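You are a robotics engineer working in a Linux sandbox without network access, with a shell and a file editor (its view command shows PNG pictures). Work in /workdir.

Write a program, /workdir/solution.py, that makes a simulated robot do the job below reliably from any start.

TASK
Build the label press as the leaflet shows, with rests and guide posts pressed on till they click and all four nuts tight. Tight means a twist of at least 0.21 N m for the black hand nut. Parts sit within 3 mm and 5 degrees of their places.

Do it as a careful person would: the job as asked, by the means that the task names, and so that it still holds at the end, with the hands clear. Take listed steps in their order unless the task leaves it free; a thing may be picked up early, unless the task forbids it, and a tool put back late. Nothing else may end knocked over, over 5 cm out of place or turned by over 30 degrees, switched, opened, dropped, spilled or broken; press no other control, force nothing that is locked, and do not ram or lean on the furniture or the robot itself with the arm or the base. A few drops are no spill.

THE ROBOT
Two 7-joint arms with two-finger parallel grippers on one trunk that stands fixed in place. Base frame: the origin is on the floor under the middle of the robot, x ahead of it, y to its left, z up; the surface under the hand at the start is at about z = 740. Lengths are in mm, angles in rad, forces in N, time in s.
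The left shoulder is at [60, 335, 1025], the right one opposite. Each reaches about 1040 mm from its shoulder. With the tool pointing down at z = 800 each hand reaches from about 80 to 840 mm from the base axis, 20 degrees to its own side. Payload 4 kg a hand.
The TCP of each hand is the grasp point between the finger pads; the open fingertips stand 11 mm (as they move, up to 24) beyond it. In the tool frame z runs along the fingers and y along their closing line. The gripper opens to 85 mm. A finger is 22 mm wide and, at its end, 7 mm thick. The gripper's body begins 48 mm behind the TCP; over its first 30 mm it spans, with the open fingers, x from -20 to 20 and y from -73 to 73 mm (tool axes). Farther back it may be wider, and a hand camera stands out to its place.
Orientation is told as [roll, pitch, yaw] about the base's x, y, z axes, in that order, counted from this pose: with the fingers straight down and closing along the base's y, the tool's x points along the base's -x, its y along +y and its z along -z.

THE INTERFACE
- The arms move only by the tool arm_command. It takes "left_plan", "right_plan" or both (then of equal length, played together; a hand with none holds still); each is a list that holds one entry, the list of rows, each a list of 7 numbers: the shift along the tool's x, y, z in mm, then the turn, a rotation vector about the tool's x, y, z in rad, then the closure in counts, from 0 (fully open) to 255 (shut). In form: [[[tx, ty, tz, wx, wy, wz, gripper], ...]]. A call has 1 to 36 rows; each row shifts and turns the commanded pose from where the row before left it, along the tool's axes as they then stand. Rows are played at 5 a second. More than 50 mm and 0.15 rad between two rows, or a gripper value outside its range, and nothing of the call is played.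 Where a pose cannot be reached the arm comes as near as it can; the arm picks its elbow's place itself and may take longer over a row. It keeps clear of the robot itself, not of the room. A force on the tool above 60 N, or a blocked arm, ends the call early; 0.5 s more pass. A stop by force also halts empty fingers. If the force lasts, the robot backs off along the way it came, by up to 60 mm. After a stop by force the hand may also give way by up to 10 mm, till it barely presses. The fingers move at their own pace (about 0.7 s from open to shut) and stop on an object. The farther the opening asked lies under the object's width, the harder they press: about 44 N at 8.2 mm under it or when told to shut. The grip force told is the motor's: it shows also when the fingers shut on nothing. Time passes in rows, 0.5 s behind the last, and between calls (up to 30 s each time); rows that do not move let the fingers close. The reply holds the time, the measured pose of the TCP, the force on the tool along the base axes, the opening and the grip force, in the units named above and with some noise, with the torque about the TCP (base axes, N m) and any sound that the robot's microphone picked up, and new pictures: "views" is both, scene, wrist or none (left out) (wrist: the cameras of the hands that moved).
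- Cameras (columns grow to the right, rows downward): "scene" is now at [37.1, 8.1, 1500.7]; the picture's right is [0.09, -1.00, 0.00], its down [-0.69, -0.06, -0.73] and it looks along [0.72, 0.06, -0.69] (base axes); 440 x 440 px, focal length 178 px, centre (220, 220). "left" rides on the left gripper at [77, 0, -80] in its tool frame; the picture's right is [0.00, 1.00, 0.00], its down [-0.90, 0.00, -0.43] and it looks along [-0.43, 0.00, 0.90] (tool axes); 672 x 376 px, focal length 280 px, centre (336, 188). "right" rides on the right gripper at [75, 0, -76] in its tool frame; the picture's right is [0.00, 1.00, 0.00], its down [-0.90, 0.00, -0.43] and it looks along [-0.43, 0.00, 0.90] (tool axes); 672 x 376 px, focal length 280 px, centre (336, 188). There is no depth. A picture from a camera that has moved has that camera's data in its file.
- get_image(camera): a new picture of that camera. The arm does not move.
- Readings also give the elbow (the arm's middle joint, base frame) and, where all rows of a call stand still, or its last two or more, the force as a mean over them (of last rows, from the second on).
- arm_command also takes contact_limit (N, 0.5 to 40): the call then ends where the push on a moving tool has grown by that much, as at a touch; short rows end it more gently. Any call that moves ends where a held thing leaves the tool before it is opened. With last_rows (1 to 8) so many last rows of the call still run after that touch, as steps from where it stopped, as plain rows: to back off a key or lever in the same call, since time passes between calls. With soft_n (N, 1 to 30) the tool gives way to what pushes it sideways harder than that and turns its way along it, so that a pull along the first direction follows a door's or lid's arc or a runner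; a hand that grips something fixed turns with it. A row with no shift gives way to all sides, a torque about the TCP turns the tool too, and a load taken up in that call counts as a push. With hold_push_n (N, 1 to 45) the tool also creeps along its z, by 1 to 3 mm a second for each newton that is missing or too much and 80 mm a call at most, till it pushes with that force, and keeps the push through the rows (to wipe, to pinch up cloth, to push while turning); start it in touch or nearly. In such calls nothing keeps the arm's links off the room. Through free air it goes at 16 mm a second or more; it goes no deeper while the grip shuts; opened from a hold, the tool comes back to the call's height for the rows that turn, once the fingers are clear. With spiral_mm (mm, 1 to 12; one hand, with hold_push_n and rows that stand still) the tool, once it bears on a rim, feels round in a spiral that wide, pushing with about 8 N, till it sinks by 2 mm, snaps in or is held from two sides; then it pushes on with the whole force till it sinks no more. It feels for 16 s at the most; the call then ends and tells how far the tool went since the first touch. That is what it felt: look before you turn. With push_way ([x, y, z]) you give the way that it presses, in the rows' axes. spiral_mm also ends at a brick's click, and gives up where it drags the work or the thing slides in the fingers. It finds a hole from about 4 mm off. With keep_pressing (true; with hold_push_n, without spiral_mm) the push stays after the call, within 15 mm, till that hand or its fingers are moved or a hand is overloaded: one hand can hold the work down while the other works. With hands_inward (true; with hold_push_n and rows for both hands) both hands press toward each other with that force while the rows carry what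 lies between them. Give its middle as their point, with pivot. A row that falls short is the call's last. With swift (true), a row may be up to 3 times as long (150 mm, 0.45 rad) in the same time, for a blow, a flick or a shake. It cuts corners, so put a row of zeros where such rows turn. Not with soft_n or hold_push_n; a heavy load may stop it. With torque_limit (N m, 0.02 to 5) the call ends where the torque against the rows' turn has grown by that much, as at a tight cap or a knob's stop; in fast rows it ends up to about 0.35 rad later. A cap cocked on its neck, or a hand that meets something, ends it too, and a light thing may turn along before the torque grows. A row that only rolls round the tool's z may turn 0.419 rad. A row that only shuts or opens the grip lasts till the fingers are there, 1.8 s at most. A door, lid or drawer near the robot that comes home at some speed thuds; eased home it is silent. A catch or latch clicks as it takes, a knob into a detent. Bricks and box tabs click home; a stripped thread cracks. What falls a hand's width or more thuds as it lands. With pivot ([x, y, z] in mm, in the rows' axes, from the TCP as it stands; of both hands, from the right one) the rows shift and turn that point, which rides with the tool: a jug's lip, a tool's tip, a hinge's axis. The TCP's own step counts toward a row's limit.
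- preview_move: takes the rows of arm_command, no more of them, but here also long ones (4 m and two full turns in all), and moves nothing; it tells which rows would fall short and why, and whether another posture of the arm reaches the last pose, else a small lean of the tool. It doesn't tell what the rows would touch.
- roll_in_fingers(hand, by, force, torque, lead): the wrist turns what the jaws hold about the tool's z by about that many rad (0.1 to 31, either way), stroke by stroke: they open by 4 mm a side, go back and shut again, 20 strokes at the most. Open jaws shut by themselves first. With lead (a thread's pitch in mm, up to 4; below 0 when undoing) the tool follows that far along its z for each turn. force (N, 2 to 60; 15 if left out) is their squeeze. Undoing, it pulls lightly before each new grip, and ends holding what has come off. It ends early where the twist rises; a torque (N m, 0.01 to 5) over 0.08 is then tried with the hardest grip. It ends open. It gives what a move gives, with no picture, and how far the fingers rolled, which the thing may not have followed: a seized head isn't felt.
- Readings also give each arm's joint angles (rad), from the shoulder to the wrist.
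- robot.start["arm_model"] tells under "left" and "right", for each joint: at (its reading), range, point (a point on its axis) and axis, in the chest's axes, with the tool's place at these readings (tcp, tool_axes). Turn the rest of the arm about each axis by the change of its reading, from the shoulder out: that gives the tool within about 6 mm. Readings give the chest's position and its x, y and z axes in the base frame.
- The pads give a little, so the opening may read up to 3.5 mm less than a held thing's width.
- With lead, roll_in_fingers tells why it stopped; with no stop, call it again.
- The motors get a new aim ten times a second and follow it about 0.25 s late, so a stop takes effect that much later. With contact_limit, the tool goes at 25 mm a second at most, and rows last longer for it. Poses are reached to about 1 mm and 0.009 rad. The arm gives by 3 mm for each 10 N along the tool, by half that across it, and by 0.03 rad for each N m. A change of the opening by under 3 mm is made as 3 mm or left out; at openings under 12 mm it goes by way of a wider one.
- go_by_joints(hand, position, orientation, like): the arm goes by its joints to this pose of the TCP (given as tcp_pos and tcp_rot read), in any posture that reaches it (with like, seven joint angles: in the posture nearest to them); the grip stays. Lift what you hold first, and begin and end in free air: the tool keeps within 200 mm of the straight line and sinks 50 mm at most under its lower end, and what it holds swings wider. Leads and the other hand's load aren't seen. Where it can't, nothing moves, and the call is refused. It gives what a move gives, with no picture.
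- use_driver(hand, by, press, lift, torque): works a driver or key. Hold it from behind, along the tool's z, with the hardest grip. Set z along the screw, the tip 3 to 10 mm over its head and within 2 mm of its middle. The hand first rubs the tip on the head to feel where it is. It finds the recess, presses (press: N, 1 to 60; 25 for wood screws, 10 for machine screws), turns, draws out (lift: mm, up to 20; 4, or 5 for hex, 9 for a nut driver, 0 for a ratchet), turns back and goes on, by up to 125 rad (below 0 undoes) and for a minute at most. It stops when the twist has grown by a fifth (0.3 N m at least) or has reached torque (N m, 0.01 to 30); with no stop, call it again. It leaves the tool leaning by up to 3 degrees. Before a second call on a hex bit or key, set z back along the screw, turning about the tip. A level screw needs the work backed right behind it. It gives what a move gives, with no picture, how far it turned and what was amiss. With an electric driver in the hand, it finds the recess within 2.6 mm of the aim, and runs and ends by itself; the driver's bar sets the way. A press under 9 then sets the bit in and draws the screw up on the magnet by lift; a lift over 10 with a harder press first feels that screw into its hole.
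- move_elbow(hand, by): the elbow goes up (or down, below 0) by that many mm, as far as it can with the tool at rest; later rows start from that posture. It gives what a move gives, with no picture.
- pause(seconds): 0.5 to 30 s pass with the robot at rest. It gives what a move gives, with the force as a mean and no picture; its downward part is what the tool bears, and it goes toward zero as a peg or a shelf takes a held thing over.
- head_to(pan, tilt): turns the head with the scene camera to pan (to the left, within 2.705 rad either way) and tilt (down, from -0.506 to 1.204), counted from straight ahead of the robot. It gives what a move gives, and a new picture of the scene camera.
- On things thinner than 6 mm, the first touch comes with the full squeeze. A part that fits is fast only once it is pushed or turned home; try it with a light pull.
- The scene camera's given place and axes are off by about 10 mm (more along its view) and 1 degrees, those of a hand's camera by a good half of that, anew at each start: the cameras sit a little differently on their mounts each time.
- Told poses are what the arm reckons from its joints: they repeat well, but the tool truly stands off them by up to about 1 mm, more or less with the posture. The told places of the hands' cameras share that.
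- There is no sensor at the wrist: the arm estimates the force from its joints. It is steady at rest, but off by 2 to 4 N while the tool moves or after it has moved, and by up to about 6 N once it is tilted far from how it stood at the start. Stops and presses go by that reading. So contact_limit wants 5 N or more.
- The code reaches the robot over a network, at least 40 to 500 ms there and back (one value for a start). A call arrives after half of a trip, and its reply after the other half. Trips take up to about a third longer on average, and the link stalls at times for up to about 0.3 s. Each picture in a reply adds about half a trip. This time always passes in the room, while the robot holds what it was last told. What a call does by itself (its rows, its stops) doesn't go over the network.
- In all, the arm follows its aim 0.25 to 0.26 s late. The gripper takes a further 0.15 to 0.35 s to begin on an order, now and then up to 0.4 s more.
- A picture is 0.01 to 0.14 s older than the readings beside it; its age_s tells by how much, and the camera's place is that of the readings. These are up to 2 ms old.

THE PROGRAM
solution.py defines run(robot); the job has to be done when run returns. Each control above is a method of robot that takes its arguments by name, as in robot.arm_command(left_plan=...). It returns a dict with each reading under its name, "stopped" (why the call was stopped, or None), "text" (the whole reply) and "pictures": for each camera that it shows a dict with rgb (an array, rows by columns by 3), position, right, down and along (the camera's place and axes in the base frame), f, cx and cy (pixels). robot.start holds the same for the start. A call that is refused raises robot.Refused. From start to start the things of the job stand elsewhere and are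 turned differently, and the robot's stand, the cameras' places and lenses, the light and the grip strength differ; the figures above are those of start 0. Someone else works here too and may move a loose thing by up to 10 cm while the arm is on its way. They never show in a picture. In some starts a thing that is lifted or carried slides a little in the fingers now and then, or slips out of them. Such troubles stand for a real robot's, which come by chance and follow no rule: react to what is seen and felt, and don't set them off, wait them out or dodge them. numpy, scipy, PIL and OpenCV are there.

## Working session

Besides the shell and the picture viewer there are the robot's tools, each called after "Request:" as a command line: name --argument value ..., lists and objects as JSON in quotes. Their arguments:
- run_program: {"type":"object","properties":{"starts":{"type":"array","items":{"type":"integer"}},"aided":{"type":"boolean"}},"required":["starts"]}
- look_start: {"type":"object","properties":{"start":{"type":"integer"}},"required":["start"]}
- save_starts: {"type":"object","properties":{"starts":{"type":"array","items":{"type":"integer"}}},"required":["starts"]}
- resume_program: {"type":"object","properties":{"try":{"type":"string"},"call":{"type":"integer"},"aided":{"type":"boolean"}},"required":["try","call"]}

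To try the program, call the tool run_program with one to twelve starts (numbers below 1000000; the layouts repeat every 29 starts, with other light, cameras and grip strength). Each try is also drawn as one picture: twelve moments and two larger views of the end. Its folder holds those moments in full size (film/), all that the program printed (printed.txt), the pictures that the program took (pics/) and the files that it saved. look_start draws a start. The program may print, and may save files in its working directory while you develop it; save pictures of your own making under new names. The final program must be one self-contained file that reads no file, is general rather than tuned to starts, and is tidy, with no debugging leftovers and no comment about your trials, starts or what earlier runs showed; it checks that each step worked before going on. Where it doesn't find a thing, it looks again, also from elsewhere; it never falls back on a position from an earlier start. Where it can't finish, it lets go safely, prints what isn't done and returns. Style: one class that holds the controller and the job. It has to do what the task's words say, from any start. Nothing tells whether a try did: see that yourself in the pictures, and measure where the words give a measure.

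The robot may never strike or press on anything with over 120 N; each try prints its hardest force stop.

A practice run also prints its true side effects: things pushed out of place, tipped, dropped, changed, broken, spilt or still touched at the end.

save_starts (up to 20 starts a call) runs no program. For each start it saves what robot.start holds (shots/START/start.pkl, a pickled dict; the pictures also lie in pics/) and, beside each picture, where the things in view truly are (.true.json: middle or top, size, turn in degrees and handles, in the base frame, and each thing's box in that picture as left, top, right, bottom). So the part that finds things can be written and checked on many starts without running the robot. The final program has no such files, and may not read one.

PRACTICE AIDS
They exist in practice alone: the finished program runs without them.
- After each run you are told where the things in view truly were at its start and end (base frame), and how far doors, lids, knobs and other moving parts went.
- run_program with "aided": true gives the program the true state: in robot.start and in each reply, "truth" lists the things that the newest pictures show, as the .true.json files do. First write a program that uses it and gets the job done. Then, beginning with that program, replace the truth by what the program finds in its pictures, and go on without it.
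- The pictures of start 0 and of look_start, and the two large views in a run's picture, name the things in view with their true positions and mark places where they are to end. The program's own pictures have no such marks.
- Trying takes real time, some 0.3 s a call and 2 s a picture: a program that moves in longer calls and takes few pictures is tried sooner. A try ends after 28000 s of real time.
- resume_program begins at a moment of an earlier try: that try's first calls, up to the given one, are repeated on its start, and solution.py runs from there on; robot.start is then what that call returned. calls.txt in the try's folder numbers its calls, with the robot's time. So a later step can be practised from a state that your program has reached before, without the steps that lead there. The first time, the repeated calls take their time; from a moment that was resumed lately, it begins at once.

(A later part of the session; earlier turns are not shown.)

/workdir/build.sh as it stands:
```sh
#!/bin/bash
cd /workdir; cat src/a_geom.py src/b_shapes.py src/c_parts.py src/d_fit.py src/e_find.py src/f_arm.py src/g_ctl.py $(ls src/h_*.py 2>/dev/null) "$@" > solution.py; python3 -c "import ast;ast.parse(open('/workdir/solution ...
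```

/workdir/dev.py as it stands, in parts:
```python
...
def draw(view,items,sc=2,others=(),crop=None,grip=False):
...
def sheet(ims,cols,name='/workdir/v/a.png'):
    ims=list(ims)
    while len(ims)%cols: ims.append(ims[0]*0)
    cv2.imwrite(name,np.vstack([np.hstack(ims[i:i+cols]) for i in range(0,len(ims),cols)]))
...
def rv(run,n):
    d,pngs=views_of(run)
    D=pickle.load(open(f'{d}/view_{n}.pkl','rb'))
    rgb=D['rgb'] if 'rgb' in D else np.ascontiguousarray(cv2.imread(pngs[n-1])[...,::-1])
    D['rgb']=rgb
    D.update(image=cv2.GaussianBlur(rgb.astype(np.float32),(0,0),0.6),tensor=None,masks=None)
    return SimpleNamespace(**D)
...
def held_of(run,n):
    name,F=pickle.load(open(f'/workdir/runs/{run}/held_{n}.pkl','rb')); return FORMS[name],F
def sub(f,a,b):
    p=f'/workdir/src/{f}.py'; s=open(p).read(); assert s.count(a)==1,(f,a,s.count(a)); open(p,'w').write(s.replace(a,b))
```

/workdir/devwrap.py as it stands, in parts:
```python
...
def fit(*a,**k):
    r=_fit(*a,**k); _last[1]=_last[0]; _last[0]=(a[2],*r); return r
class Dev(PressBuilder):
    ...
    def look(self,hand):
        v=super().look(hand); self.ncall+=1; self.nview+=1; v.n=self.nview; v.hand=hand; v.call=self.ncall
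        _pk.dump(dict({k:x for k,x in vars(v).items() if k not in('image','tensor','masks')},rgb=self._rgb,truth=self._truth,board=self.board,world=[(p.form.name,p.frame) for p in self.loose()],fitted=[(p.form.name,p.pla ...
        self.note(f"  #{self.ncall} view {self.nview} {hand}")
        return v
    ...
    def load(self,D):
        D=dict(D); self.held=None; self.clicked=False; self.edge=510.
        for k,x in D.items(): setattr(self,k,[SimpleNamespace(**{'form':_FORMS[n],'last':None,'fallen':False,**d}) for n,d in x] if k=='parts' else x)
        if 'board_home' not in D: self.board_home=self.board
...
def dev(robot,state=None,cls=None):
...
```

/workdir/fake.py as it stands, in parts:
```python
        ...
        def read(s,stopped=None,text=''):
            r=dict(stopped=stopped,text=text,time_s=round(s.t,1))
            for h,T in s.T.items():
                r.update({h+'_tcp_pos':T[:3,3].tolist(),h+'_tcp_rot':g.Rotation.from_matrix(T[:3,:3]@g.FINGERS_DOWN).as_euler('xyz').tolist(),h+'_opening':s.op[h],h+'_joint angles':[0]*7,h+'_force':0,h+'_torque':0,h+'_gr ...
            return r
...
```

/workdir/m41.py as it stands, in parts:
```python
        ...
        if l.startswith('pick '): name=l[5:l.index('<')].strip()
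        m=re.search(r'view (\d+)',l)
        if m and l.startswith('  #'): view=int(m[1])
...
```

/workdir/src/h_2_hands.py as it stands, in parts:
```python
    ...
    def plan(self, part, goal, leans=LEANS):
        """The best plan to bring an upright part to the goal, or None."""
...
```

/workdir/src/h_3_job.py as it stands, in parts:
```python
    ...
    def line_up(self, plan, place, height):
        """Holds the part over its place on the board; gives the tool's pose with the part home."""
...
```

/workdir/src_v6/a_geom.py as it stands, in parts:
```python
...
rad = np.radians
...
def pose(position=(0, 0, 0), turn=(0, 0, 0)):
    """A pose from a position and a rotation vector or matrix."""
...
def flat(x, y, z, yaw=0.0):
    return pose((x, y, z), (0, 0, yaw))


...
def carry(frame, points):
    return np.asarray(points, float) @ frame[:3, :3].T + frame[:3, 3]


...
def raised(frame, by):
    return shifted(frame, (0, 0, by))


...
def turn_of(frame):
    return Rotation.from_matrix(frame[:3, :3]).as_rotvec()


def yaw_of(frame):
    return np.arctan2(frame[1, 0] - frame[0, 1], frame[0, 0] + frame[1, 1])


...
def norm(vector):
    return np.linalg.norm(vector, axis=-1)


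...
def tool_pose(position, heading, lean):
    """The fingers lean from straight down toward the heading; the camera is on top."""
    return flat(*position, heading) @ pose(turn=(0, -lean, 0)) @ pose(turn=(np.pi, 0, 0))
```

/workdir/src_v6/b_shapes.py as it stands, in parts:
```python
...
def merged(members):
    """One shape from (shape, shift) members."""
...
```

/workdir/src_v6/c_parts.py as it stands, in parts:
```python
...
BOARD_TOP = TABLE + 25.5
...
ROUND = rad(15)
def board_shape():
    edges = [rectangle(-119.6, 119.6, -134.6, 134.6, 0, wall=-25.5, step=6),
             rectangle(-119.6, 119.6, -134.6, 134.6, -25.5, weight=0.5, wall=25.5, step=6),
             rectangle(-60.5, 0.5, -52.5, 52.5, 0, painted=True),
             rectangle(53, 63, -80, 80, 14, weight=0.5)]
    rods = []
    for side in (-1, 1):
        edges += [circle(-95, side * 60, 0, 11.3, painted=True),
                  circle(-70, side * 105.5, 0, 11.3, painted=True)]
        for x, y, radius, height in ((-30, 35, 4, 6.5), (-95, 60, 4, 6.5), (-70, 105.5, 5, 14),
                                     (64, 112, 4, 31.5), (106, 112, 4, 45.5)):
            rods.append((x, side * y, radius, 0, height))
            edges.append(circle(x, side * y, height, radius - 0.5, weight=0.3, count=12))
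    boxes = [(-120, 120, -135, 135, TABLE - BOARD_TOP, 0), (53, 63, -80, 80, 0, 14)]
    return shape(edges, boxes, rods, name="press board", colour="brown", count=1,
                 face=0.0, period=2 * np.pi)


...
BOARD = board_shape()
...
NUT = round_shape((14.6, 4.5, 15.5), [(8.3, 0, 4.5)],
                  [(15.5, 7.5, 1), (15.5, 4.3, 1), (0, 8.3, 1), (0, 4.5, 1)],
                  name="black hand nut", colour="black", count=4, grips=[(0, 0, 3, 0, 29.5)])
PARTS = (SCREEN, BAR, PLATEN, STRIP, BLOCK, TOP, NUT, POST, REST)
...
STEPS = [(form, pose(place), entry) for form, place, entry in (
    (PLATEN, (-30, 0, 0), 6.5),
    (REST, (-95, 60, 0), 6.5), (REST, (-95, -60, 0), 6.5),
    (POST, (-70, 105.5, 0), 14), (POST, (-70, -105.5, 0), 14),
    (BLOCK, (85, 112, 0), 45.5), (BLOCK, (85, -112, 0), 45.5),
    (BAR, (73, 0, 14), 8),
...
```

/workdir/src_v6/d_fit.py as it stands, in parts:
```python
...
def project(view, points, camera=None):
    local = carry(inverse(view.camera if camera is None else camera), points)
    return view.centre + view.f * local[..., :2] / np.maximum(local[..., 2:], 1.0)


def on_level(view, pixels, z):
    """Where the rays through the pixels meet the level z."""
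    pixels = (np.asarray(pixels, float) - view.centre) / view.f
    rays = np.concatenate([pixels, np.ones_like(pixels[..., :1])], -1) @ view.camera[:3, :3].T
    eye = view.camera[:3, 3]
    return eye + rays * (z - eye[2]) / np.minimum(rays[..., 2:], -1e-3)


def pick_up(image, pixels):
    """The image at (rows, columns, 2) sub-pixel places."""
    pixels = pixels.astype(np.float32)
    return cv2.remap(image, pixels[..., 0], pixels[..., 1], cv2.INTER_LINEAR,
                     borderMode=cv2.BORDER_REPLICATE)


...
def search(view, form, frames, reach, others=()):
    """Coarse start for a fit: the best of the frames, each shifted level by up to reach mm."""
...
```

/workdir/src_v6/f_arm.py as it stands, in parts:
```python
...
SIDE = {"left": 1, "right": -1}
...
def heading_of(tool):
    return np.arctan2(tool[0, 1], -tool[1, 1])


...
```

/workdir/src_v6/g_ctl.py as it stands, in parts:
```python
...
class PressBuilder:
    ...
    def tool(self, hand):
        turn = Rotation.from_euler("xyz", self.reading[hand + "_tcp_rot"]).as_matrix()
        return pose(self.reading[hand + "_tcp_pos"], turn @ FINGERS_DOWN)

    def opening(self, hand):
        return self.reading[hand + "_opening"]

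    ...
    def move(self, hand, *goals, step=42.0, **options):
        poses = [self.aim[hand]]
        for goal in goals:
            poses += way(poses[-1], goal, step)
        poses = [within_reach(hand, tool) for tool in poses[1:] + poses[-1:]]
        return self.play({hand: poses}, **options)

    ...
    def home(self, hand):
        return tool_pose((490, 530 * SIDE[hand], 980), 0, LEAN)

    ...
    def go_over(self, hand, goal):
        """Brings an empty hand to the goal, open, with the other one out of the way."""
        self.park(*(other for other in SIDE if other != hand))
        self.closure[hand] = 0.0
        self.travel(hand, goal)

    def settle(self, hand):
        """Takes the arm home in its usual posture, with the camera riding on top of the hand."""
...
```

```bash
cd /workdir && cat > m42.py <<'E'
import glob,re,collections,numpy as np,sys
S=collections.defaultdict(list)
for f in sorted(glob.glob('runs/*/log.txt')):
    run=f.split('/')[1]
    if run[:3]<sys.argv[1]: continue
    name=None;seq=None
    for l in open(f):
        if l.startswith('pick '): name=l[5:l.index('<')].strip(); seq=None
        if l.startswith('  held <') and seq is None: seq=[]
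        if seq is None: continue
        if l.startswith('  held <') and seq: seq.append('|')
        m=re.match(r'  touch (\d+) left (\S+)',l)
        if m: seq.append(round(float(m[2]),1))
        if l.startswith(('put_on','TROUBLE')): S[name].append((seq+['=',l.split()[-1][:8]],run)); seq=None
for n,L in S.items():
    if len(sys.argv)>2 and not re.search(sys.argv[2],n or ''): continue
    one=[s[0] for s,_ in L if len(s)==3]
    print(n,len(L),'single',np.percentile(one,[0,10,50,90,100]).round(1) if one else '')
    for s,r in L:
        if len(s)!=3: print('    ',r[:3],r[-3:],*s)
E
python3 m42.py 030; cat > m43.py <<'E'
exec(open('/workdir/dev.py').read())
exec(open('/workdir/src/f_arm.py').read())
import sys
ims=[]
for a in sys.argv[1:]:
    run,k=a.split(':'); v=rv(run,int(k)); form,F=held_of(run,int(k))
    FO={f.name:f for f in PARTS}
    press=merged([(BOARD,np.zeros(3))]+[(FO[n],p[:3,3]) for n,p in v.fitted])
    B,sh,c=fit([v],press,v.board,(3,3,1,.004,.004,.02),[(form,F)],(6,4,3,2,1.5)); print(B[:3,3],np.degrees(turn_of(B)),sh,c)
    ims.append(draw(v,[(press,B)],sc=2,others=[(form,F)]))
sheet(ims,1)
E
python3 m43.py 033_start148:63
```

```text
white platen 28 single [0.6 3.5 3.8 4.  4.2]
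red rubber rest 54 single [1.1 2.5 3.6 4.6 6.1]
     030 128 = be')
     033 142 7.4 2.2 = -0.77
     033 149 8.5 2.8 = -0.19
     033 151 10.8 10.8 = 1.67
     033 153 7.4 2.5 = -0.51
white guide post 54 single [ 2.7  4.1  4.9  5.3 15.8]
     031 134 14.8 4.5 = 1.55
     031 138 16.2 15.9 = 1.88
     031 140 13.2 9.0 = 6.02
     032 136 14.4 14.4 = 1.34
     033 142 13.8 13.8 = 1.04
     033 143 12.2 12.1 | = was')
     033 143 15.5 15.4 = 1.87
     033 146 15.8 15.0 = 1.40
     033 149 15.2 11.3 = 8.29
     033 149 14.8 5.0 = 2.05
     033 150 14.3 3.6 = 0.63
     033 152 15.3 15.3 = 1.49
     033 153 14.3 11.1 = 8.08
blue bearing block 49 single [1.2 1.8 3.  4.6 6. ]
     033 144 47.9 5.1 = 2.11
     033 148 49.3 49.1 = 1.71
     033 151 49.1 49.2 = 0.95
hinge bar 23 single [1.3 2.6 4.  5.  5.2]
yellow bearing top 46 single [0.8 1.1 1.8 3.2 7.5]
     033 144 27.7 27.6 = -0.72
     033 146 8.7 1.8 = -1.22
     033 150 8.5 7.2 = 4.22
     033 153 28.1 3.0 = 0.04
black hand nut 91 single [0.5 1.  2.6 3.9 5.2]
     031 138 5.0 3.0 = 7.53
     033 143 5.5 2.7 = 7.24
     033 144 5.1 3.3 = 7.79
     033 147 5.2 5.0 = 9.45
     033 151 5.6 3.3 = 7.80
     033 153 5.2 2.9 = 7.37
printing screen 22 single [1.8 2.  2.4 3.3 5.5]
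brass strip 22 single [1.8 2.4 3.2 4.5 5.7]
     033 147 23.2 2.6 = -0.36
[609.78  -0.49 766.84] [-0.1  -0.58  0.79] 0.8283031522468142 447.3
```

View /workdir/v/a.png

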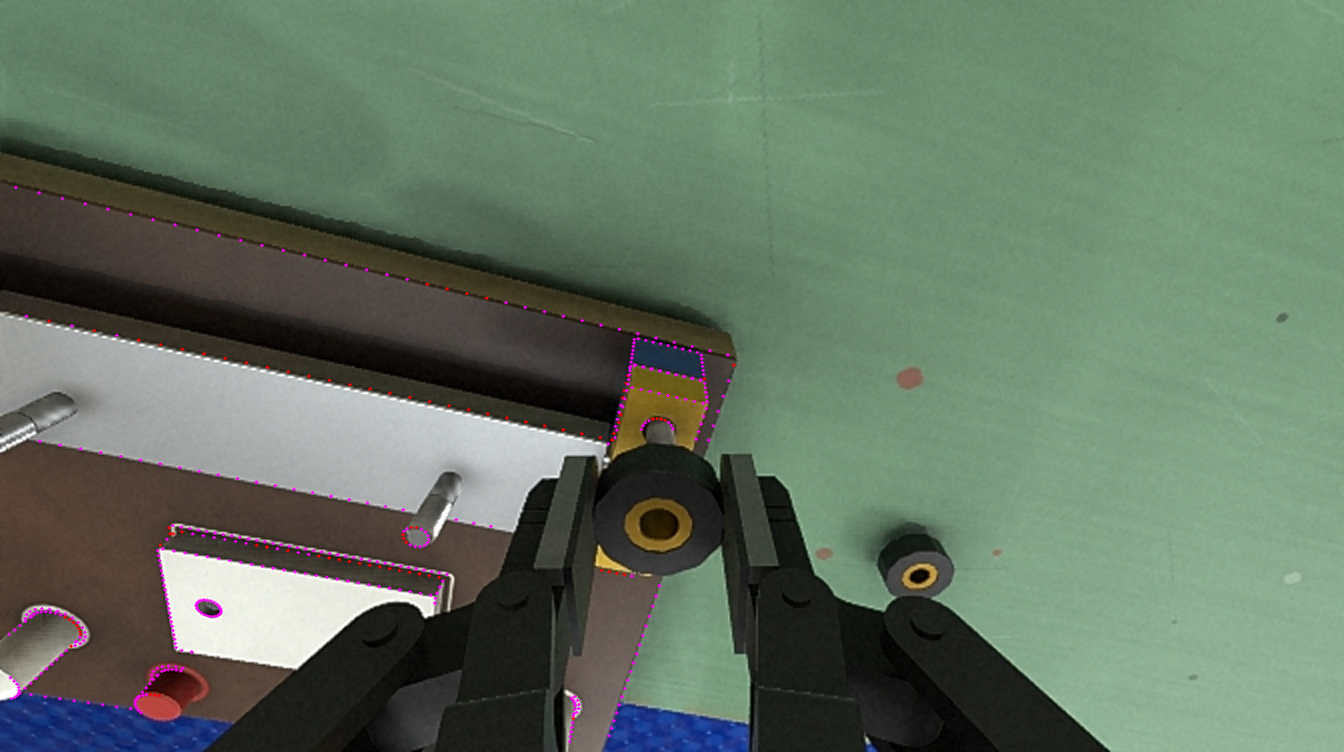

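```bash
cd /workdir && awk '/=== step 11/,/=== step 12/' runs/033_start148/log.txt | grep -v "File\|^    " | sed 's/ T \[[^]]*\]//; s/ J \[[^]]*\]//' | awk '/TROUBLE/{f=1} f' | grep -v "^  #[0-9]* [0-9.]* [lr] [0-9g]" | cut -c1-250 | head -30; for s in 142 144 148; do awk '/=== step 12/,/=== step 13/' runs/033_start$s/log.txt | sed 's/ T \[[^]]*\]//; s/ J \[[^]]*\]//' | awk '/held </{f=1} f' | head -9 | cut -c1-200; done
```

```text
TROUBLE step 11 RuntimeError('the black hand nut does not sit in its place')
Traceback (most recent call last):
RuntimeError: the black hand nut does not sit in its place

clear_hands
  #349 view 65 left
  board <608.5 -2.0 765.9 | -0.1 0.2 0.7> share 0.89 997.80
find black hand nut [ 717.32 -111.04  799.5 ] fallen True
  #352 view 66 right
  #354 view 67 right
  #356 view 68 right
  #358 view 69 right
  #360 view 70 right
  board <609.0 -0.1 766.1 | -0.5 0.2 0.6> share 0.78 554.00
closely black hand nut [712.5 -82.5 750. ] views 67 -> None cpu 5.09
  #364 view 71 right
  #366 view 72 right
  #368 view 73 right
  #370 view 74 right
closely black hand nut [ 676.5 -189.   750. ] views 71 -> <676.5 -189.6 755.5 | 180.0 0.0 35.3> cpu 4.95
found <676.5 -189.6 755.5 | 180.0 0.0 35.3>
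stand_up black hand nut <676.5 -189.6 755.5 | 180.0 0.0 35.3>
  touch 10 left -0.25
put_down black hand nut <610.0 -325.0 754.6 | 90.0 5.3 10.0> right w 29.14 tool <607.6 -312.1 763.4 | -179.5 -65.0 -80.2>
  #378 view 75 right
  touch 8 left 3.80
find black hand nut [ 610.   -325.    754.58] fallen True
  #385 view 76 right
  #387 view 77 right
  #389 view 78 right
  held <713.6 112.5 823.5 | -0.5 0.2 30.4> share 0.90 moved [-0.81 -0.15 -0.75] [ 0.01 -0.01  0.  ]
  board <607.5 0.1 766.3 | 0.1 -0.4 0.0> share 0.82 457.80
  #281 766.6 l 2 [714.5 112.5 845.8] hd -14 err [0.1 0.4 0.2] [ 0.  -0.2  0. ] F [-0.8, -0.2, 0.5] op 30.0/29.1 
  #282 769.0 l 9 [714.3 112.8 835.2] hd -14 err [-0.1  0.7  0.6] [ 0.  -0.1  0. ] F [-0.5, -0.7, 2.8] op 30.0/28.9 
  touch 7 left 0.59
put_on left 5.09
  #283 770.1 l 1 [715.2 112.7 833.9] hd -14 err [ 0.8  0.6 -0.7] [ 0.  -0.1  0. ] F [0.0, -0.6, 1.8] op 42.8/0.0 
  #284 771.1 l 2 [713.5 112.7 835.8] hd -14 err [ 0.3  0.6 -0.3] [ 0.  -0.2  0. ] F [-0.7, -1.1, 1.0] op 42.8/0.1 
  #285 835.5 l roll_in_fingers [713.7 112.9 833.5] hd 175 err [ 0.5  0.8 -2.6] [   0.2   -0.6 -170.5] F [-1.6, -1.7, 2.4] op 44.8/0.0 fingers rolled: 15.533 strokes: 6
  held <713.7 110.8 822.3 | -0.1 -0.3 29.9> share 0.89 moved [-0.14 -0.43 -0.66] [-0.01  0.01 -0.  ]
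  board <609.7 -2.0 765.5 | -0.1 -0.0 0.1> share 0.74 450.50
  #320 1031.6 l 2 [716.  110.6 843.4] hd -15 err [ 0.3 -0.1  0.6] [ 0.1  0.1 -0.1] F [0.0, -0.7, -1.1] op 29.2/20.3 
  #321 1033.8 l 9 [716.2 110.9 834.3] hd -15 err [0.5 0.2 2.5] [ 0.1  0.1 -0.1] F [0.1, 0.9, 2.1] op 29.2/21.1 stopped in row 7 (left hand): the force on the tool changed by as much as was asked; the 
  touch 7 left 2.51
put_on left 7.01
  #322 1035.0 l 1 [716.3 111.  834.3] hd -15 err [0.1 0.1 0. ] [0. 0. 0.] F [0.2, 0.9, 1.8] op 43.6/0.0 
  #323 1036.0 l 2 [715.2 110.3 833.7] hd -15 err [-0.2 -0.1  0.4] [-0.4  0.1 -0.1] F [0.9, -0.1, 1.1] op 43.6/0.0 
  #324 1099.3 l roll_in_fingers [715.1 111.7 831.5] hd -175 err [-0.3  1.3 -1.8] [   0.1   -0.8 -159.9] F [-0.2, -0.3, 1.0] op 44.5/0.1 fingers rolled: 15.359 strokes: 6
  held <715.0 111.1 822.1 | 0.0 0.5 30.6> share 0.90 moved [-0.01 -1.13 -0.25] [ 0.    0.01 -0.  ]
  board <609.4 -2.6 766.6 | -0.0 -0.5 0.5> share 0.71 410.20
  #468 1379.8 l 2 [714.9 111.5 844.5] hd -14 err [0.2 0.  0.4] [ 0.3 -0.4 -0. ] F [0.6, 1.0, -0.3] op 30.1/37.7 
  #469 1382.2 l 9 [714.3 111.9 834.2] hd -14 err [-0.4  0.4  1.1] [-0.2  0.2 -0. ] F [0.6, 1.1, 3.0] op 30.1/37.9 
  touch 7 left 1.07
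put_on left 5.57
  #470 1383.3 l 1 [714.4 112.1 833. ] hd -14 err [-0.3  0.6 -0.1] [-0.2  0.2 -0. ] F [0.4, 1.1, 0.7] op 42.9/0.1 
  #471 1384.3 l 2 [714.5 110.4 835.1] hd -14 err [ 0.4 -0.   0.5] [-0.2  0.2 -0. ] F [0.3, 1.2, -0.9] op 42.9/0.0 
  #472 1447.6 l roll_in_fingers [713.7 112.  832.6] hd -174 err [-0.4  1.6 -2. ] [  -0.3    1.1 -160.1] F [-0.1, 0.1, 1.0] op 44.8/0.2 fingers rolled: 15.359 strokes: 6
```

```bash
cd /workdir && cat > m44.py <<'E'
exec(open('/workdir/dev.py').read())
exec(open('/workdir/src/f_arm.py').read())
import re,sys
FO={f.name:f for f in PARTS}
rows=[]
for f in sorted(glob.glob('/workdir/runs/03[0-9]*/log.txt')):
    run=f.split('/')[-2]; L=open(f).read().split('\n'); step=None
    for i,l in enumerate(L):
        m=re.match(r'=== step (\d+)',l)
        if m: step=int(m[1])
        if l.startswith('pick '): name=l[5:l.index('<')].strip(); z0=float(l[l.index('<')+1:].split()[2])
        if l.startswith('picked True'): zp=float(re.search(r'\[\s*(\S+)\s+(\S+)\s+(\S+?)\s*\] hd',L[i-1])[3])
        if l.startswith('  held <'): k=int(re.search(r'view (\d+)',L[i-1])[1]); hl=i
        if l.startswith('put_on') and name=='black hand nut':
            v=rv(run,k); form,F=held_of(run,k); place=STEPS[step-1][1]
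            g=lambda s:np.array(s[s.index('<')+1:s.index('>')].replace('|','').split(),float)
            H=g(L[hl]); B=g(L[hl+1]); Bf=pose(B[:3],Rotation.from_euler('xyz',np.radians(B[3:])).as_matrix())
            tip=carry(Bf@place,(0,0,11.5)); ztip=BOARD_TOP+place[2,3]+11.5; eye=v.camera[:3,3]
            top=H[:3]+(0,0,15.5); ztop=F[2,3]+15.5
            a=(eye+(tip-eye)*(ztip-eye[2])/(tip[2]-eye[2]))-tip; b=(eye+(top-eye)*(ztop-eye[2])/(top[2]-eye[2]))-top
            R=flat(0,0,0,heading_of(v.tool))[:3,:3]
            zs=[float(re.search(r'\[\s*(\S+)\s+(\S+)\s+(\S+?)\s*\] hd',x)[3])-(zp-z0)-ztip for x in L[hl+3:i] if x.startswith('  #')]
            tr=[t for t in (v.truth or []) if t['name']==name and norm(np.array(t['centre'])-H[:3])<20]
            tb=[t for t in (v.truth or []) if t['name']=='press board']
            e=None
            if tr and tb:
                tt=carry(flat(*tb[0]['centre'][:2],BOARD_TOP,rad(tb[0]['yaw']+90))@place,(0,0,11.5))
                e=R.T@((tip-top)-(tt-np.array(tr[0]['centre'])-(0,0,7.75)))
            rows.append((run,step,tip[2]-ztip,top[2]-ztop,(R.T@(a-b))[0],zs,e))
A=np.array([r[2:5]+(r[5][-1],) for r in rows]); print(len(A)); print('board dz, nut dz, ray shift x, depth');print(np.percentile(A,[0,10,50,90,100],axis=0))
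for r in sorted(rows,key=lambda r:-r[5][0])[:12]: print(r[0],r[1],np.round(r[2:5],1),np.round(r[5],1))
E=np.array([(*r[6],r[4]) for r in rows if r[6] is not None]); print(len(E),'err vs truth',E.mean(0),E.std(0),'after',(E[:,0]+E[:,3]).mean(),(E[:,0]+E[:,3]).std())
E
python3 m44.py
```

```text
91
board dz, nut dz, ray shift x, depth
[[-2.   -2.06 -2.64 -4.1 ]
 [-0.81 -1.44 -1.89 -3.9 ]
 [ 0.18 -0.96 -0.93 -3.4 ]
 [ 1.72 -0.58 -0.32 -1.4 ]
 [ 2.7   0.74  0.67 -0.2 ]]
030_start132 11 [ 1.7 -0.6 -1.7] [-0.2]
033_start148 11 [ 2.7 -0.8 -2.5] [-0.2]
033_start143 15 [ 0.1 -0.7 -0.7] [-0.5 -3.3]
033_start147 16 [ 0.9 -0.3 -0.9] [-0.5 -0.7]
030_start129 16 [-0.2 -1.2 -0.8] [-0.7 -3.5]
033_start148 11 [ 2.6 -1.  -2.6] [-0.9]
031_start138 15 [-0.2 -1.  -0.8] [-1.1 -3.1]
033_start146 11 [ 1.7 -0.9 -1.7] [-1.1]
030_start132 16 [ 0.1 -0.7 -0.7] [-1.1 -3.7]
031_start134 11 [ 1.7 -1.3 -2.2] [-1.1]
031_start141 12 [ 1.6 -1.3 -2.2] [-1.1]
033_start153 16 [ 0.  -0.7 -0.6] [-1.1 -3.4]
41 err vs truth [ 0.41  0.08  1.86 -0.95] [0.92 0.66 0.89 0.61] after -0.5438652545660834 0.8175076976950647
```

```bash
cd /workdir && cat > m45.py <<'E'
exec(open('/workdir/dev.py').read())
exec(open('/workdir/src/f_arm.py').read())
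import re,sys,collections
FO={f.name:f for f in PARTS}
rows=collections.defaultdict(list)
for f in sorted(glob.glob('/workdir/runs/03[0-9]*/log.txt')):
    run=f.split('/')[-2]; L=open(f).read().split('\n'); step=None
    for i,l in enumerate(L):
        m=re.match(r'=== step (\d+)',l)
        if m: step=int(m[1])
        if l.startswith('pick '): name=l[5:l.index('<')].strip(); first=True
        if l.startswith('  held <') and first and STEPS[step-1][0].name==name and run[:3]!='031':
            first=False; k=int(re.search(r'view (\d+)',L[i-1])[1])
            v=rv(run,k); form,F=held_of(run,k); _,place,entry=STEPS[step-1]
            g=lambda s:np.array(s[s.index('<')+1:s.index('>')].replace('|','').split(),float)
            try: H=g(l); B=g(L[i+1])
            except Exception: continue
            Bf=pose(B[:3],Rotation.from_euler('xyz',np.radians(B[3:])).as_matrix())
            tip=carry(Bf@place,(0,0,entry)); ztip=BOARD_TOP+place[2,3]+entry; eye=v.camera[:3,3]
            a=(eye+(tip-eye)*(ztip-eye[2])/(tip[2]-eye[2]))-tip
            t=next((float(x.split()[-1]) for x in L[i:i+14] if x.startswith('  touch')),np.nan)
            R=flat(0,0,0,heading_of(v.tool))[:3,:3]
            rows[name].append((tip[2]-ztip,H[2]-F[2,3],*(R.T@a)[:2],t,t+tip[2]-ztip))
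for n,A in rows.items():
    A=np.array(A); print(n,len(A),'board dz, held dz, shift x, y, touch, touch abs'); print(np.nanpercentile(A,[0,25,50,75,100],axis=0).T.round(1).tolist())
E
python3 m45.py
```

```text
white platen 20 board dz, held dz, shift x, y, touch, touch abs
[[-1.8, -1.1, -0.8, -0.4, 0.2], [-5.1, -1.0, -0.6, -0.2, 0.8], [-0.0, 0.0, 0.1, 0.1, 0.4], [-0.0, -0.0, 0.0, 0.0, 0.0], [3.4, 3.6, 3.7, 3.9, 4.2], [2.1, 2.7, 3.1, 3.3, 3.8]]
red rubber rest 39 board dz, held dz, shift x, y, touch, touch abs
[[-1.6, -0.3, -0.1, 0.4, 1.4], [-1.4, -0.9, -0.5, -0.3, 0.1], [-0.3, -0.1, 0.0, 0.1, 0.4], [-0.0, -0.0, -0.0, 0.0, 0.0], [1.1, 3.1, 3.6, 4.5, 10.8], [2.1, 3.1, 3.9, 4.1, 10.4]]
white guide post 39 board dz, held dz, shift x, y, touch, touch abs
[[-1.5, -0.9, -0.4, 0.1, 1.0], [-1.0, -0.5, -0.3, 0.1, 1.9], [-0.2, -0.0, 0.1, 0.2, 0.3], [-0.0, -0.0, 0.0, 0.0, 0.0], [3.8, 4.6, 5.2, 14.1, 15.8], [3.3, 4.1, 4.6, 14.4, 16.0]]
blue bearing block 35 board dz, held dz, shift x, y, touch, touch abs
[[-3.3, -1.8, -0.9, -0.5, 1.7], [-3.3, -1.6, -1.0, -0.6, 1.1], [-0.1, 0.1, 0.2, 0.4, 0.6], [-0.1, -0.0, 0.0, 0.0, 0.1], [1.6, 2.4, 3.4, 4.2, 49.3], [1.2, 1.7, 2.3, 2.8, 47.3]]
hinge bar 16 board dz, held dz, shift x, y, touch, touch abs
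[[-1.5, -1.2, -0.8, -0.4, -0.1], [-3.2, -2.2, -1.1, -0.6, 0.3], [0.0, 0.1, 0.1, 0.2, 0.3], [-0.6, -0.4, -0.2, -0.0, 0.3], [1.3, 3.1, 3.9, 4.6, 5.0], [1.0, 1.8, 3.2, 3.9, 4.7]]
yellow bearing top 32 board dz, held dz, shift x, y, touch, touch abs
[[-1.1, -0.5, 0.1, 0.6, 1.7], [-1.9, -1.5, -1.1, -0.7, 0.0], [-0.4, -0.1, -0.0, 0.2, 0.4], [-0.0, -0.0, 0.0, 0.0, 0.1], [0.9, 1.6, 2.1, 3.4, 28.1], [1.5, 1.9, 2.4, 3.0, 28.1]]
black hand nut 65 board dz, held dz, shift x, y, touch, touch abs
[[-1.1, -0.3, 0.2, 1.0, 2.7], [-2.1, -1.2, -1.0, -0.7, 0.7], [-1.8, -0.6, -0.1, 0.2, 0.7], [-0.1, -0.0, 0.0, 0.0, 0.1], [0.5, 1.8, 2.7, 3.4, 5.6], [1.3, 2.2, 2.8, 4.3, 6.1]]
printing screen 16 board dz, held dz, shift x, y, touch, touch abs
[[-1.2, -0.7, -0.2, 0.6, 0.7], [-1.0, -0.7, -0.3, -0.0, 0.4], [-0.3, -0.2, 0.1, 0.2, 0.5], [-0.4, -0.2, 0.2, 0.4, 0.7], [1.8, 2.1, 2.4, 2.8, 3.3], [1.2, 2.2, 2.5, 2.6, 2.8]]
brass strip 16 board dz, held dz, shift x, y, touch, touch abs
[[-0.5, -0.2, 0.0, 0.6, 1.2], [-1.0, -0.5, -0.2, 0.1, 1.1], [-0.3, -0.1, -0.0, 0.0, 0.1], [-0.0, -0.0, 0.0, 0.0, 0.0], [1.8, 2.9, 3.3, 3.6, 23.2], [2.4, 3.0, 3.4, 3.8, 23.3]]
```

```bash
cd /workdir && cat > m46.py <<'E'
import glob,re,collections,numpy as np,sys
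np.set_printoptions(precision=1,suppress=True,linewidth=170)
S=collections.defaultdict(list)
P=lambda l:np.array(re.search(r'\[(.*?)\] hd',l)[1].split(),float)
for f in sorted(glob.glob('runs/03*/log.txt')):
    run=f.split('/')[1]; L=open(f).read().split('\n'); name=None
    for i,l in enumerate(L):
        if l.startswith('pick '): name=l[5:l.index('<')].strip()
        if l.startswith('  held <'): h=i
        if l.startswith('put_on') and name:
            c=[x for x in L[h:i] if x.startswith('  #') and ' hd ' in x]
            E=lambda x:np.array(re.search(r'err \[(.*?)\]',x)[1].split(),float)
            aim=P(c[0])-E(c[0]); hd=np.radians(float(re.search(r'hd (\S+)',c[0])[1])); R=np.array([[np.cos(hd),np.sin(hd)],[-np.sin(hd),np.cos(hd)]])
            S[name].append((len(c),run,c[0].split()[2],R@(P(c[1])-aim)[:2],R@(P(c[-1])-aim)[:2],np.degrees(hd)))
for n,L in S.items():
    if not re.search(sys.argv[1],n): continue
    A=np.array([[*x[3],*x[4]] for x in L if x[0]==2]); print(n,len(A),A.mean(0),A.std(0))
    for x in L:
        if x[0]>2: print('   ',*x[:5],round(x[5]))
E
python3 m46.py 'post|rest'
```

```text
red rubber rest 49 [0.4 0.1 0.4 0.1] [0.4 0.4 0.4 0.4]
    3 033_start142 l [ 0.8 -0.2] [ 0.1 -0.5] -30
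    3 033_start149 l [ 1.3 -1. ] [ 0.  -1.5] -21
    4 033_start151 l [ 0.6 -0.4] [0.3 2.3] -26
    3 033_start153 l [ 0.5 -0.5] [ 0.2 -0.3] -29
white guide post 37 [0.4 0.1 0.4 0.1] [0.3 0.3 0.3 0.3]
    3 030_start126 r [0.2 0.1] [-0.9 -0.2] 31
    3 030_start129 l [0.1 0.1] [-4.6 -3.2] -42
    3 030_start133 l [ 0.2 -0.1] [-3.1  0.3] -44
    3 031_start134 l [ 0.2 -0.3] [ 0.3 -0.1] -18
    3 031_start137 r [-0.6  0.7] [ 0.6 -0.2] 21
    4 031_start138 r [ 0.1 -0.4] [0.2 0. ] 25
    3 031_start140 l [ 1.1 -0.3] [ 0.8 -0.3] -21
    4 032_start136 r [-0.2  0.3] [-2.8  0.8] 18
    4 033_start142 r [ 0.8 -0.3] [-0.6  0. ] 14
    4 033_start143 r [ 0.3 -0.5] [0.2 0.2] 29
    4 033_start146 l [0.1 0.3] [-0.5  0. ] -19
    3 033_start149 r [ 1.1 -0. ] [1.  0.3] 38
    3 033_start149 r [0.5 0.6] [-0.1  0.1] 23
    3 033_start150 l [-0.  -0.3] [-0.  -0.3] -18
    4 033_start152 l [-0.1 -0.5] [-4.7 -2.8] -14
    3 033_start153 l [ 1.8 -0.7] [ 1.3 -0.2] -44
```

```bash
cd /workdir && python3 - <<'E'
from dev import sub
sub('h_3_job','''    def line_up(self, plan, place, height):
        """Holds the part over its place on the board; gives the tool's pose with the part home."""
''','''    def line_up(self, plan, place, entry):
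        """Holds the part over its place on the board; gives the tool's pose with the part home.
        The picture gives the line of sight to the pins' tips; their height is known."""
''')
sub('h_3_job','''            seat = flat(*seat[:3, 3], yaw_of(held if form.period == ROUND else seat))
''','''            tips = on_level(view, project(view, carry(seat, (0, 0, entry))),
                            BOARD_TOP + place[2, 3] + entry)
            seat = flat(*tips - (0, 0, entry), yaw_of(held if form.period == ROUND else seat))
''')
sub('h_3_job','self.move(hand, raised(tool, height))','self.move(hand, raised(tool, entry + 12))')
sub('h_3_job','self.line_up(plan, place, entry + 12)','self.line_up(plan, place, entry)')
sub('h_3_job','''        limit, deepest, enough = 15, -3, 0.6 * (entry if form.clicks else min(entry, 8))
        if form is NUT:
            limit, deepest, enough = 7, entry - 7, entry - 2
''','''        limit, deepest, enough = 15, -3, max(0.6 * min(entry, 8), form.clicks * (entry - 4))
        if form is NUT:
            limit, deepest, enough = 7, entry - 7, entry - 2.5
''')
sub('h_3_job','''            rolled = re.search(r"fingers rolled: (\\S+)", self.reading["text"])
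            turned += max(float(rolled[1]) if rolled else 0, 5)
            self.aim[hand] = self.tool(hand)
''','''            self.aim[hand] = self.tool(hand)
            if self.opening(hand) < 0.8 * plan.width:
                return False
            rolled = re.search(r"fingers rolled: (\\S+)", self.reading["text"])
            turned += max(float(rolled[1]) if rolled else 0, 5)
''')
E
grep -h "roll_in_fingers" runs/03[013]*/log.txt | grep -v 033_start148 | sed 's/.* op \([0-9.]*\).*fingers rolled: [0-9.]* strokes: [0-9]*/\1/' | sed 's/^\([0-9]*\)\.[0-9]*/\1/' | cut -c1-90| sed 's/about [0-9.]* N m/about X/' | sort | uniq -c | sort -k2,2n | awk '{k=$0; sub(/^ *[0-9]+ [0-9]+/,"",k); c[k]+=$1; if(!(k in lo))lo[k]=$2; hi[k]=$2} END{for(k in c)print c[k],lo[k],hi[k],k}'
cat > m47.py <<'E'
import glob,re,sys
for f in sorted(glob.glob(f'runs/{sys.argv[1]}*/log.txt')):
    out=[];cur=None
    for l in open(f):
        if l.startswith('pick '): cur=None
        if 'roll_in_fingers' in l:
            if cur is None: cur=[]; out.append(cur)
            m=re.search(r'rolled: (\S+)',l); cur.append(f"{float(m[1]):.0f}"+('T' if 'rose to the torque' in l else 's' if 'too hard' in l else 'n' if 'nothing' in l else '?' if 'stopped' in l else ''))
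    print(f.split('/')[1],' | '.join(' '.join(c) for c in out))
E
python3 m47.py 033
```

```text
188 42 45 
6 12 45  stopped: it turns too hard, or the strokes slip, at about X
2 0 0  stopped: the jaws are shut, and hold nothing
180 43 45  stopped: the twist at the wrist rose to the torque asked for
14 0 0  stopped: the grip shut on nothing
033_start142 15 15 7T 0T | 16 15 11 7T 3T | 16 15 7T 0T | 15 15 8T 1T
033_start143 15 15 11 9T 3T | 16 15 11T 5 10 0T | 15 15 8T 6 5T | 15 15 8T 3T
033_start144 16 15 7T 5s 10 8T | 15 15 7T 3T | 15 15 8T 3T | 16 15 7T 5T
033_start145 15 15 8T 0T | 16 15 7T 0T | 15 15 8T 0T | 15 15 8T 0T
033_start146 16 15 7T 0T | 15 15 7T 0T | 16 15 7T 0T | 15 15 8T 0T
033_start147 15 15 7T 0T | 15 15 7T 0T | 15 15 8T 0T | 15 15 8T 0T
033_start148 0n 0n 5s 0n 0n 3s 0n 1s 1s 0n 0n 0n 0n 0n 0n 0n 0n 0n 0n 0n | 15 15 7T 0T | 15 15 8T 0T | 15 15 8T 0T | 15 15 8T 0T
033_start149 15 12 10T 0T | 16 15 7T 0T | 16 15 7T 0T | 15 15 8T 3T
033_start150 15 15 7T 0T | 16 15 7T 0T | 16 15 7T 0T | 15 15 8T 0T
033_start151 15 15 8T 0T | 16 15 7T 0T | 16 15 7T 0T | 15 15 8T 0T
033_start152 15 15 8T 3T | 16 15 7T 7T | 16 15 7T 6T | 15 15 7s 0T 2T
033_start153 15 15 7T 4T | 16 15 8T 3T | 16 15 7T 6T | 15 15 8T 7T
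```

```bash
cd /workdir && ls shots | tr '\n' ' '; ls v | head -40 | tr '\n' ' '; ls pics | head; python3 - <<'E'
import json,glob
d=json.load(open(glob.glob('/workdir/shots/0/pics/*scene*.true.json')[0]))
print([ (t['name']) for t in (d if isinstance(d,list) else d.get('things',d))])
E
```

```text
0 1 10 11 12 13 14 15 16 17 18 19 2 20 21 22 23 24 25 26 27 28 3 4 5 6 7 8 9 a.png e021.txt ['press board', 'white platen', 'hinge bar', 'printing screen', 'brass strip', 'blue bearing block', 'yellow bearing top', 'blue bearing block', 'yellow bearing top', 'red rubber rest', 'red rubber rest', 'white guide post', 'white guide post', 'black hand nut', 'black hand nut', 'black hand nut']
```

View /workdir/runs/033_start146/film.png

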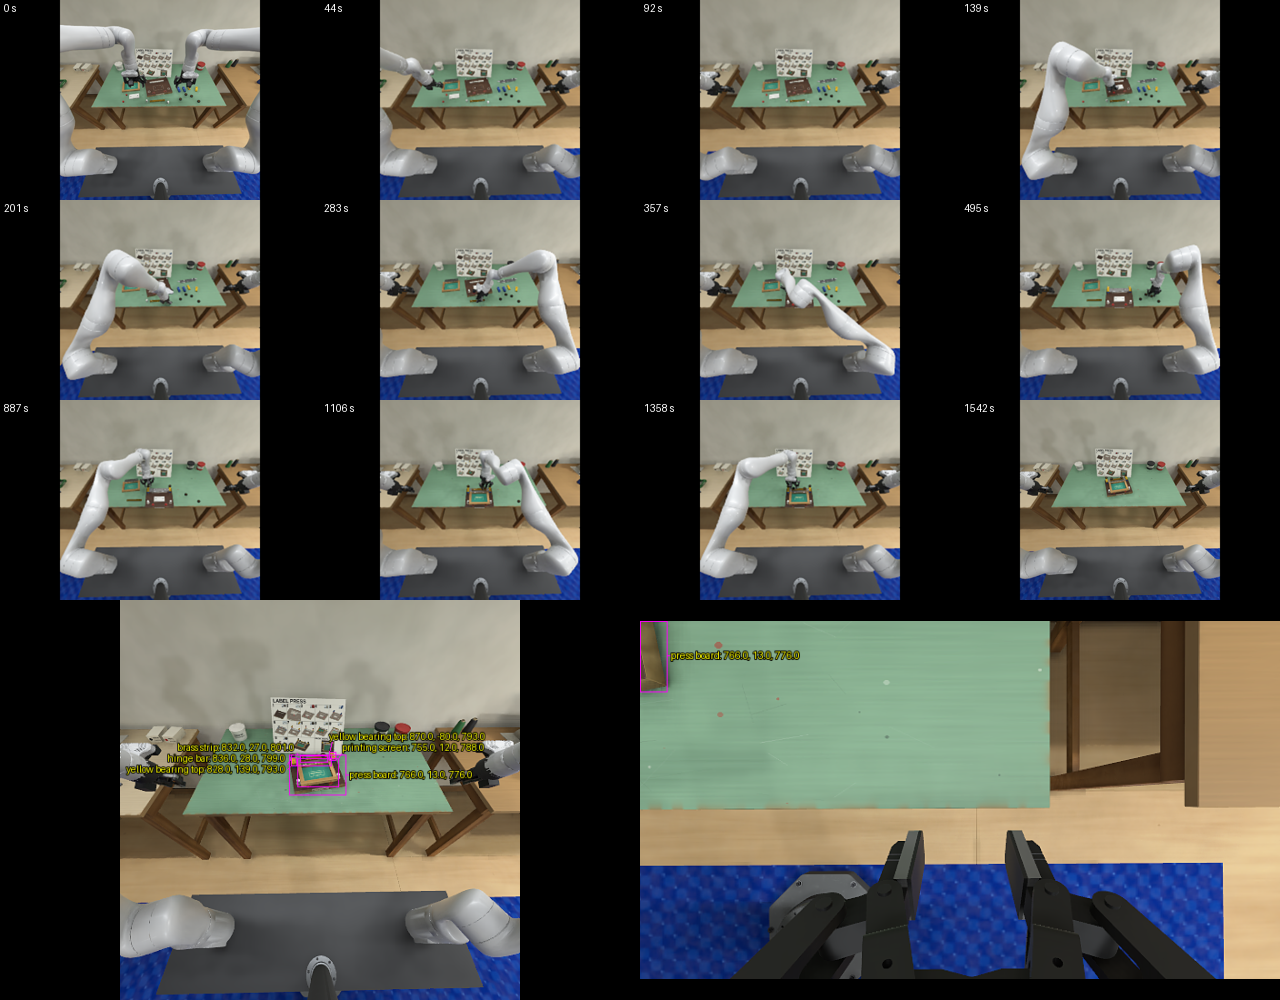

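```bash
cd /workdir && cat > m48.py <<'E'
exec(open('/workdir/dev.py').read())
ims=[]
for s in (142,145,147,149,150,152):
    v=rv(f'033_start{s}',3)
    ys,zs=np.meshgrid(np.linspace(240,-240,520),np.linspace(1010,740,290))
    P=np.dstack([np.full_like(ys,1040.),ys,zs])
    ims.append(pick_up(np.ascontiguousarray(v.rgb[...,::-1]),project(v,P)))
sheet(ims,3)
E
python3 m48.py
```

```text
(no output)
```

View /workdir/v/a.png

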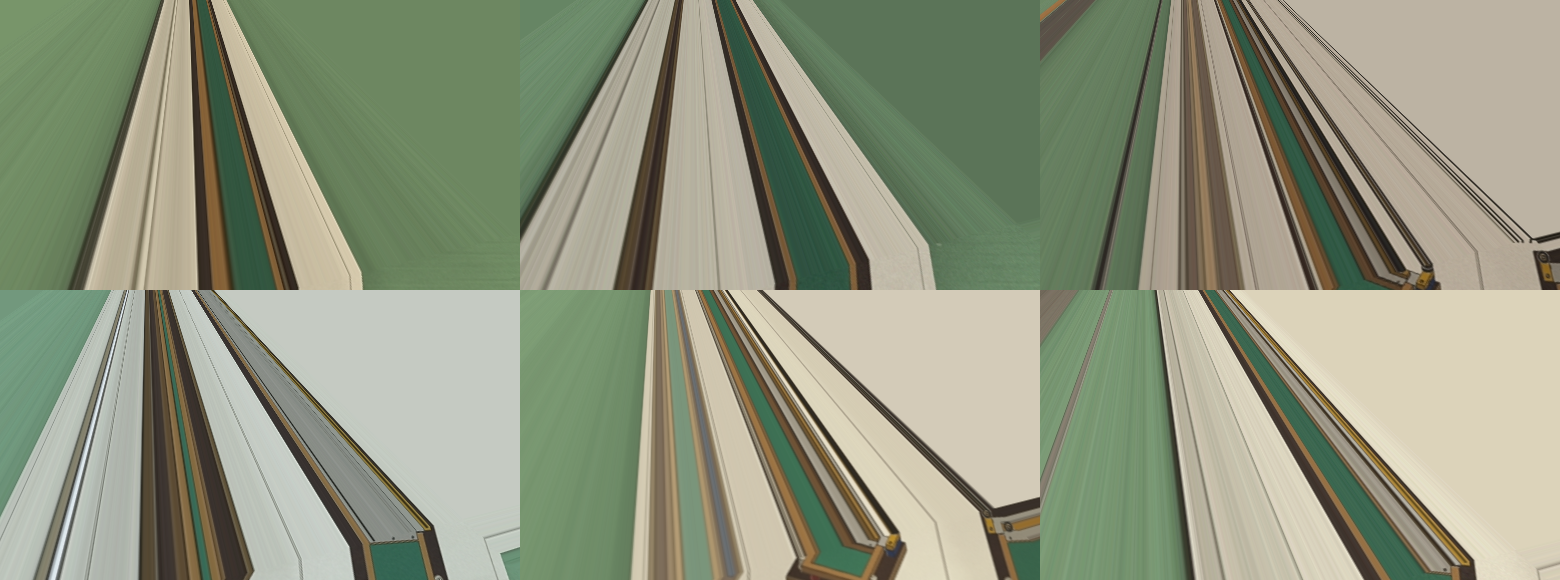

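```bash
cd /workdir && ls runs/033_start146/film | tr '\n' ' '; ls runs | head -30 | tr '\n' ' '; python3 -c "
import cv2,glob
for f in sorted(glob.glob('runs/033_start146/film/*'))[-3:]: print(f,cv2.imread(f).shape)"; ls runs/001*/pics runs/002*/pics | head -40 | tr '\n' ' '
```

```text
00_0s.png 01_44s.png 02_92s.png 03_139s.png 04_201s.png 05_283s.png 06_357s.png 07_495s.png 08_887s.png 09_1106s.png 10_1358s.png 11_1542s.png 002_start1 004_start0 005_start0 006_start0 007_start0 007_start13 007_start17 007_start20 007_start27 007_start8 008_start0 009_start0 010_start0 011_start0 012_start0 013_start0 014_start0 015_start0 016_start1 016_start10 016_start11 016_start12 016_start14 016_start2 016_start3 016_start4 016_start5 016_start6 016_start7 016_start9 runs/033_start146/film/09_1106s.png (400, 640, 3)
runs/033_start146/film/10_1358s.png (400, 640, 3)
runs/033_start146/film/11_1542s.png (400, 640, 3)
runs/002_start1/pics: 000_left.json 000_left.png 000_right.json 000_right.png 000_scene.json 000_scene.png ls: cannot access 'runs/001*/pics': No such file or directory
```

```bash
cd /workdir && cat > t_leaf.py <<'E'
def run(robot):
    b=dev(robot)
    for h in SIDE: b.settle(h)
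    b.go_over('left',tool_pose((800,60,930),rad(-12),rad(100))); b.look('left')
E
./build.sh devwrap.py t_leaf.py
```

```text
(no output)
```

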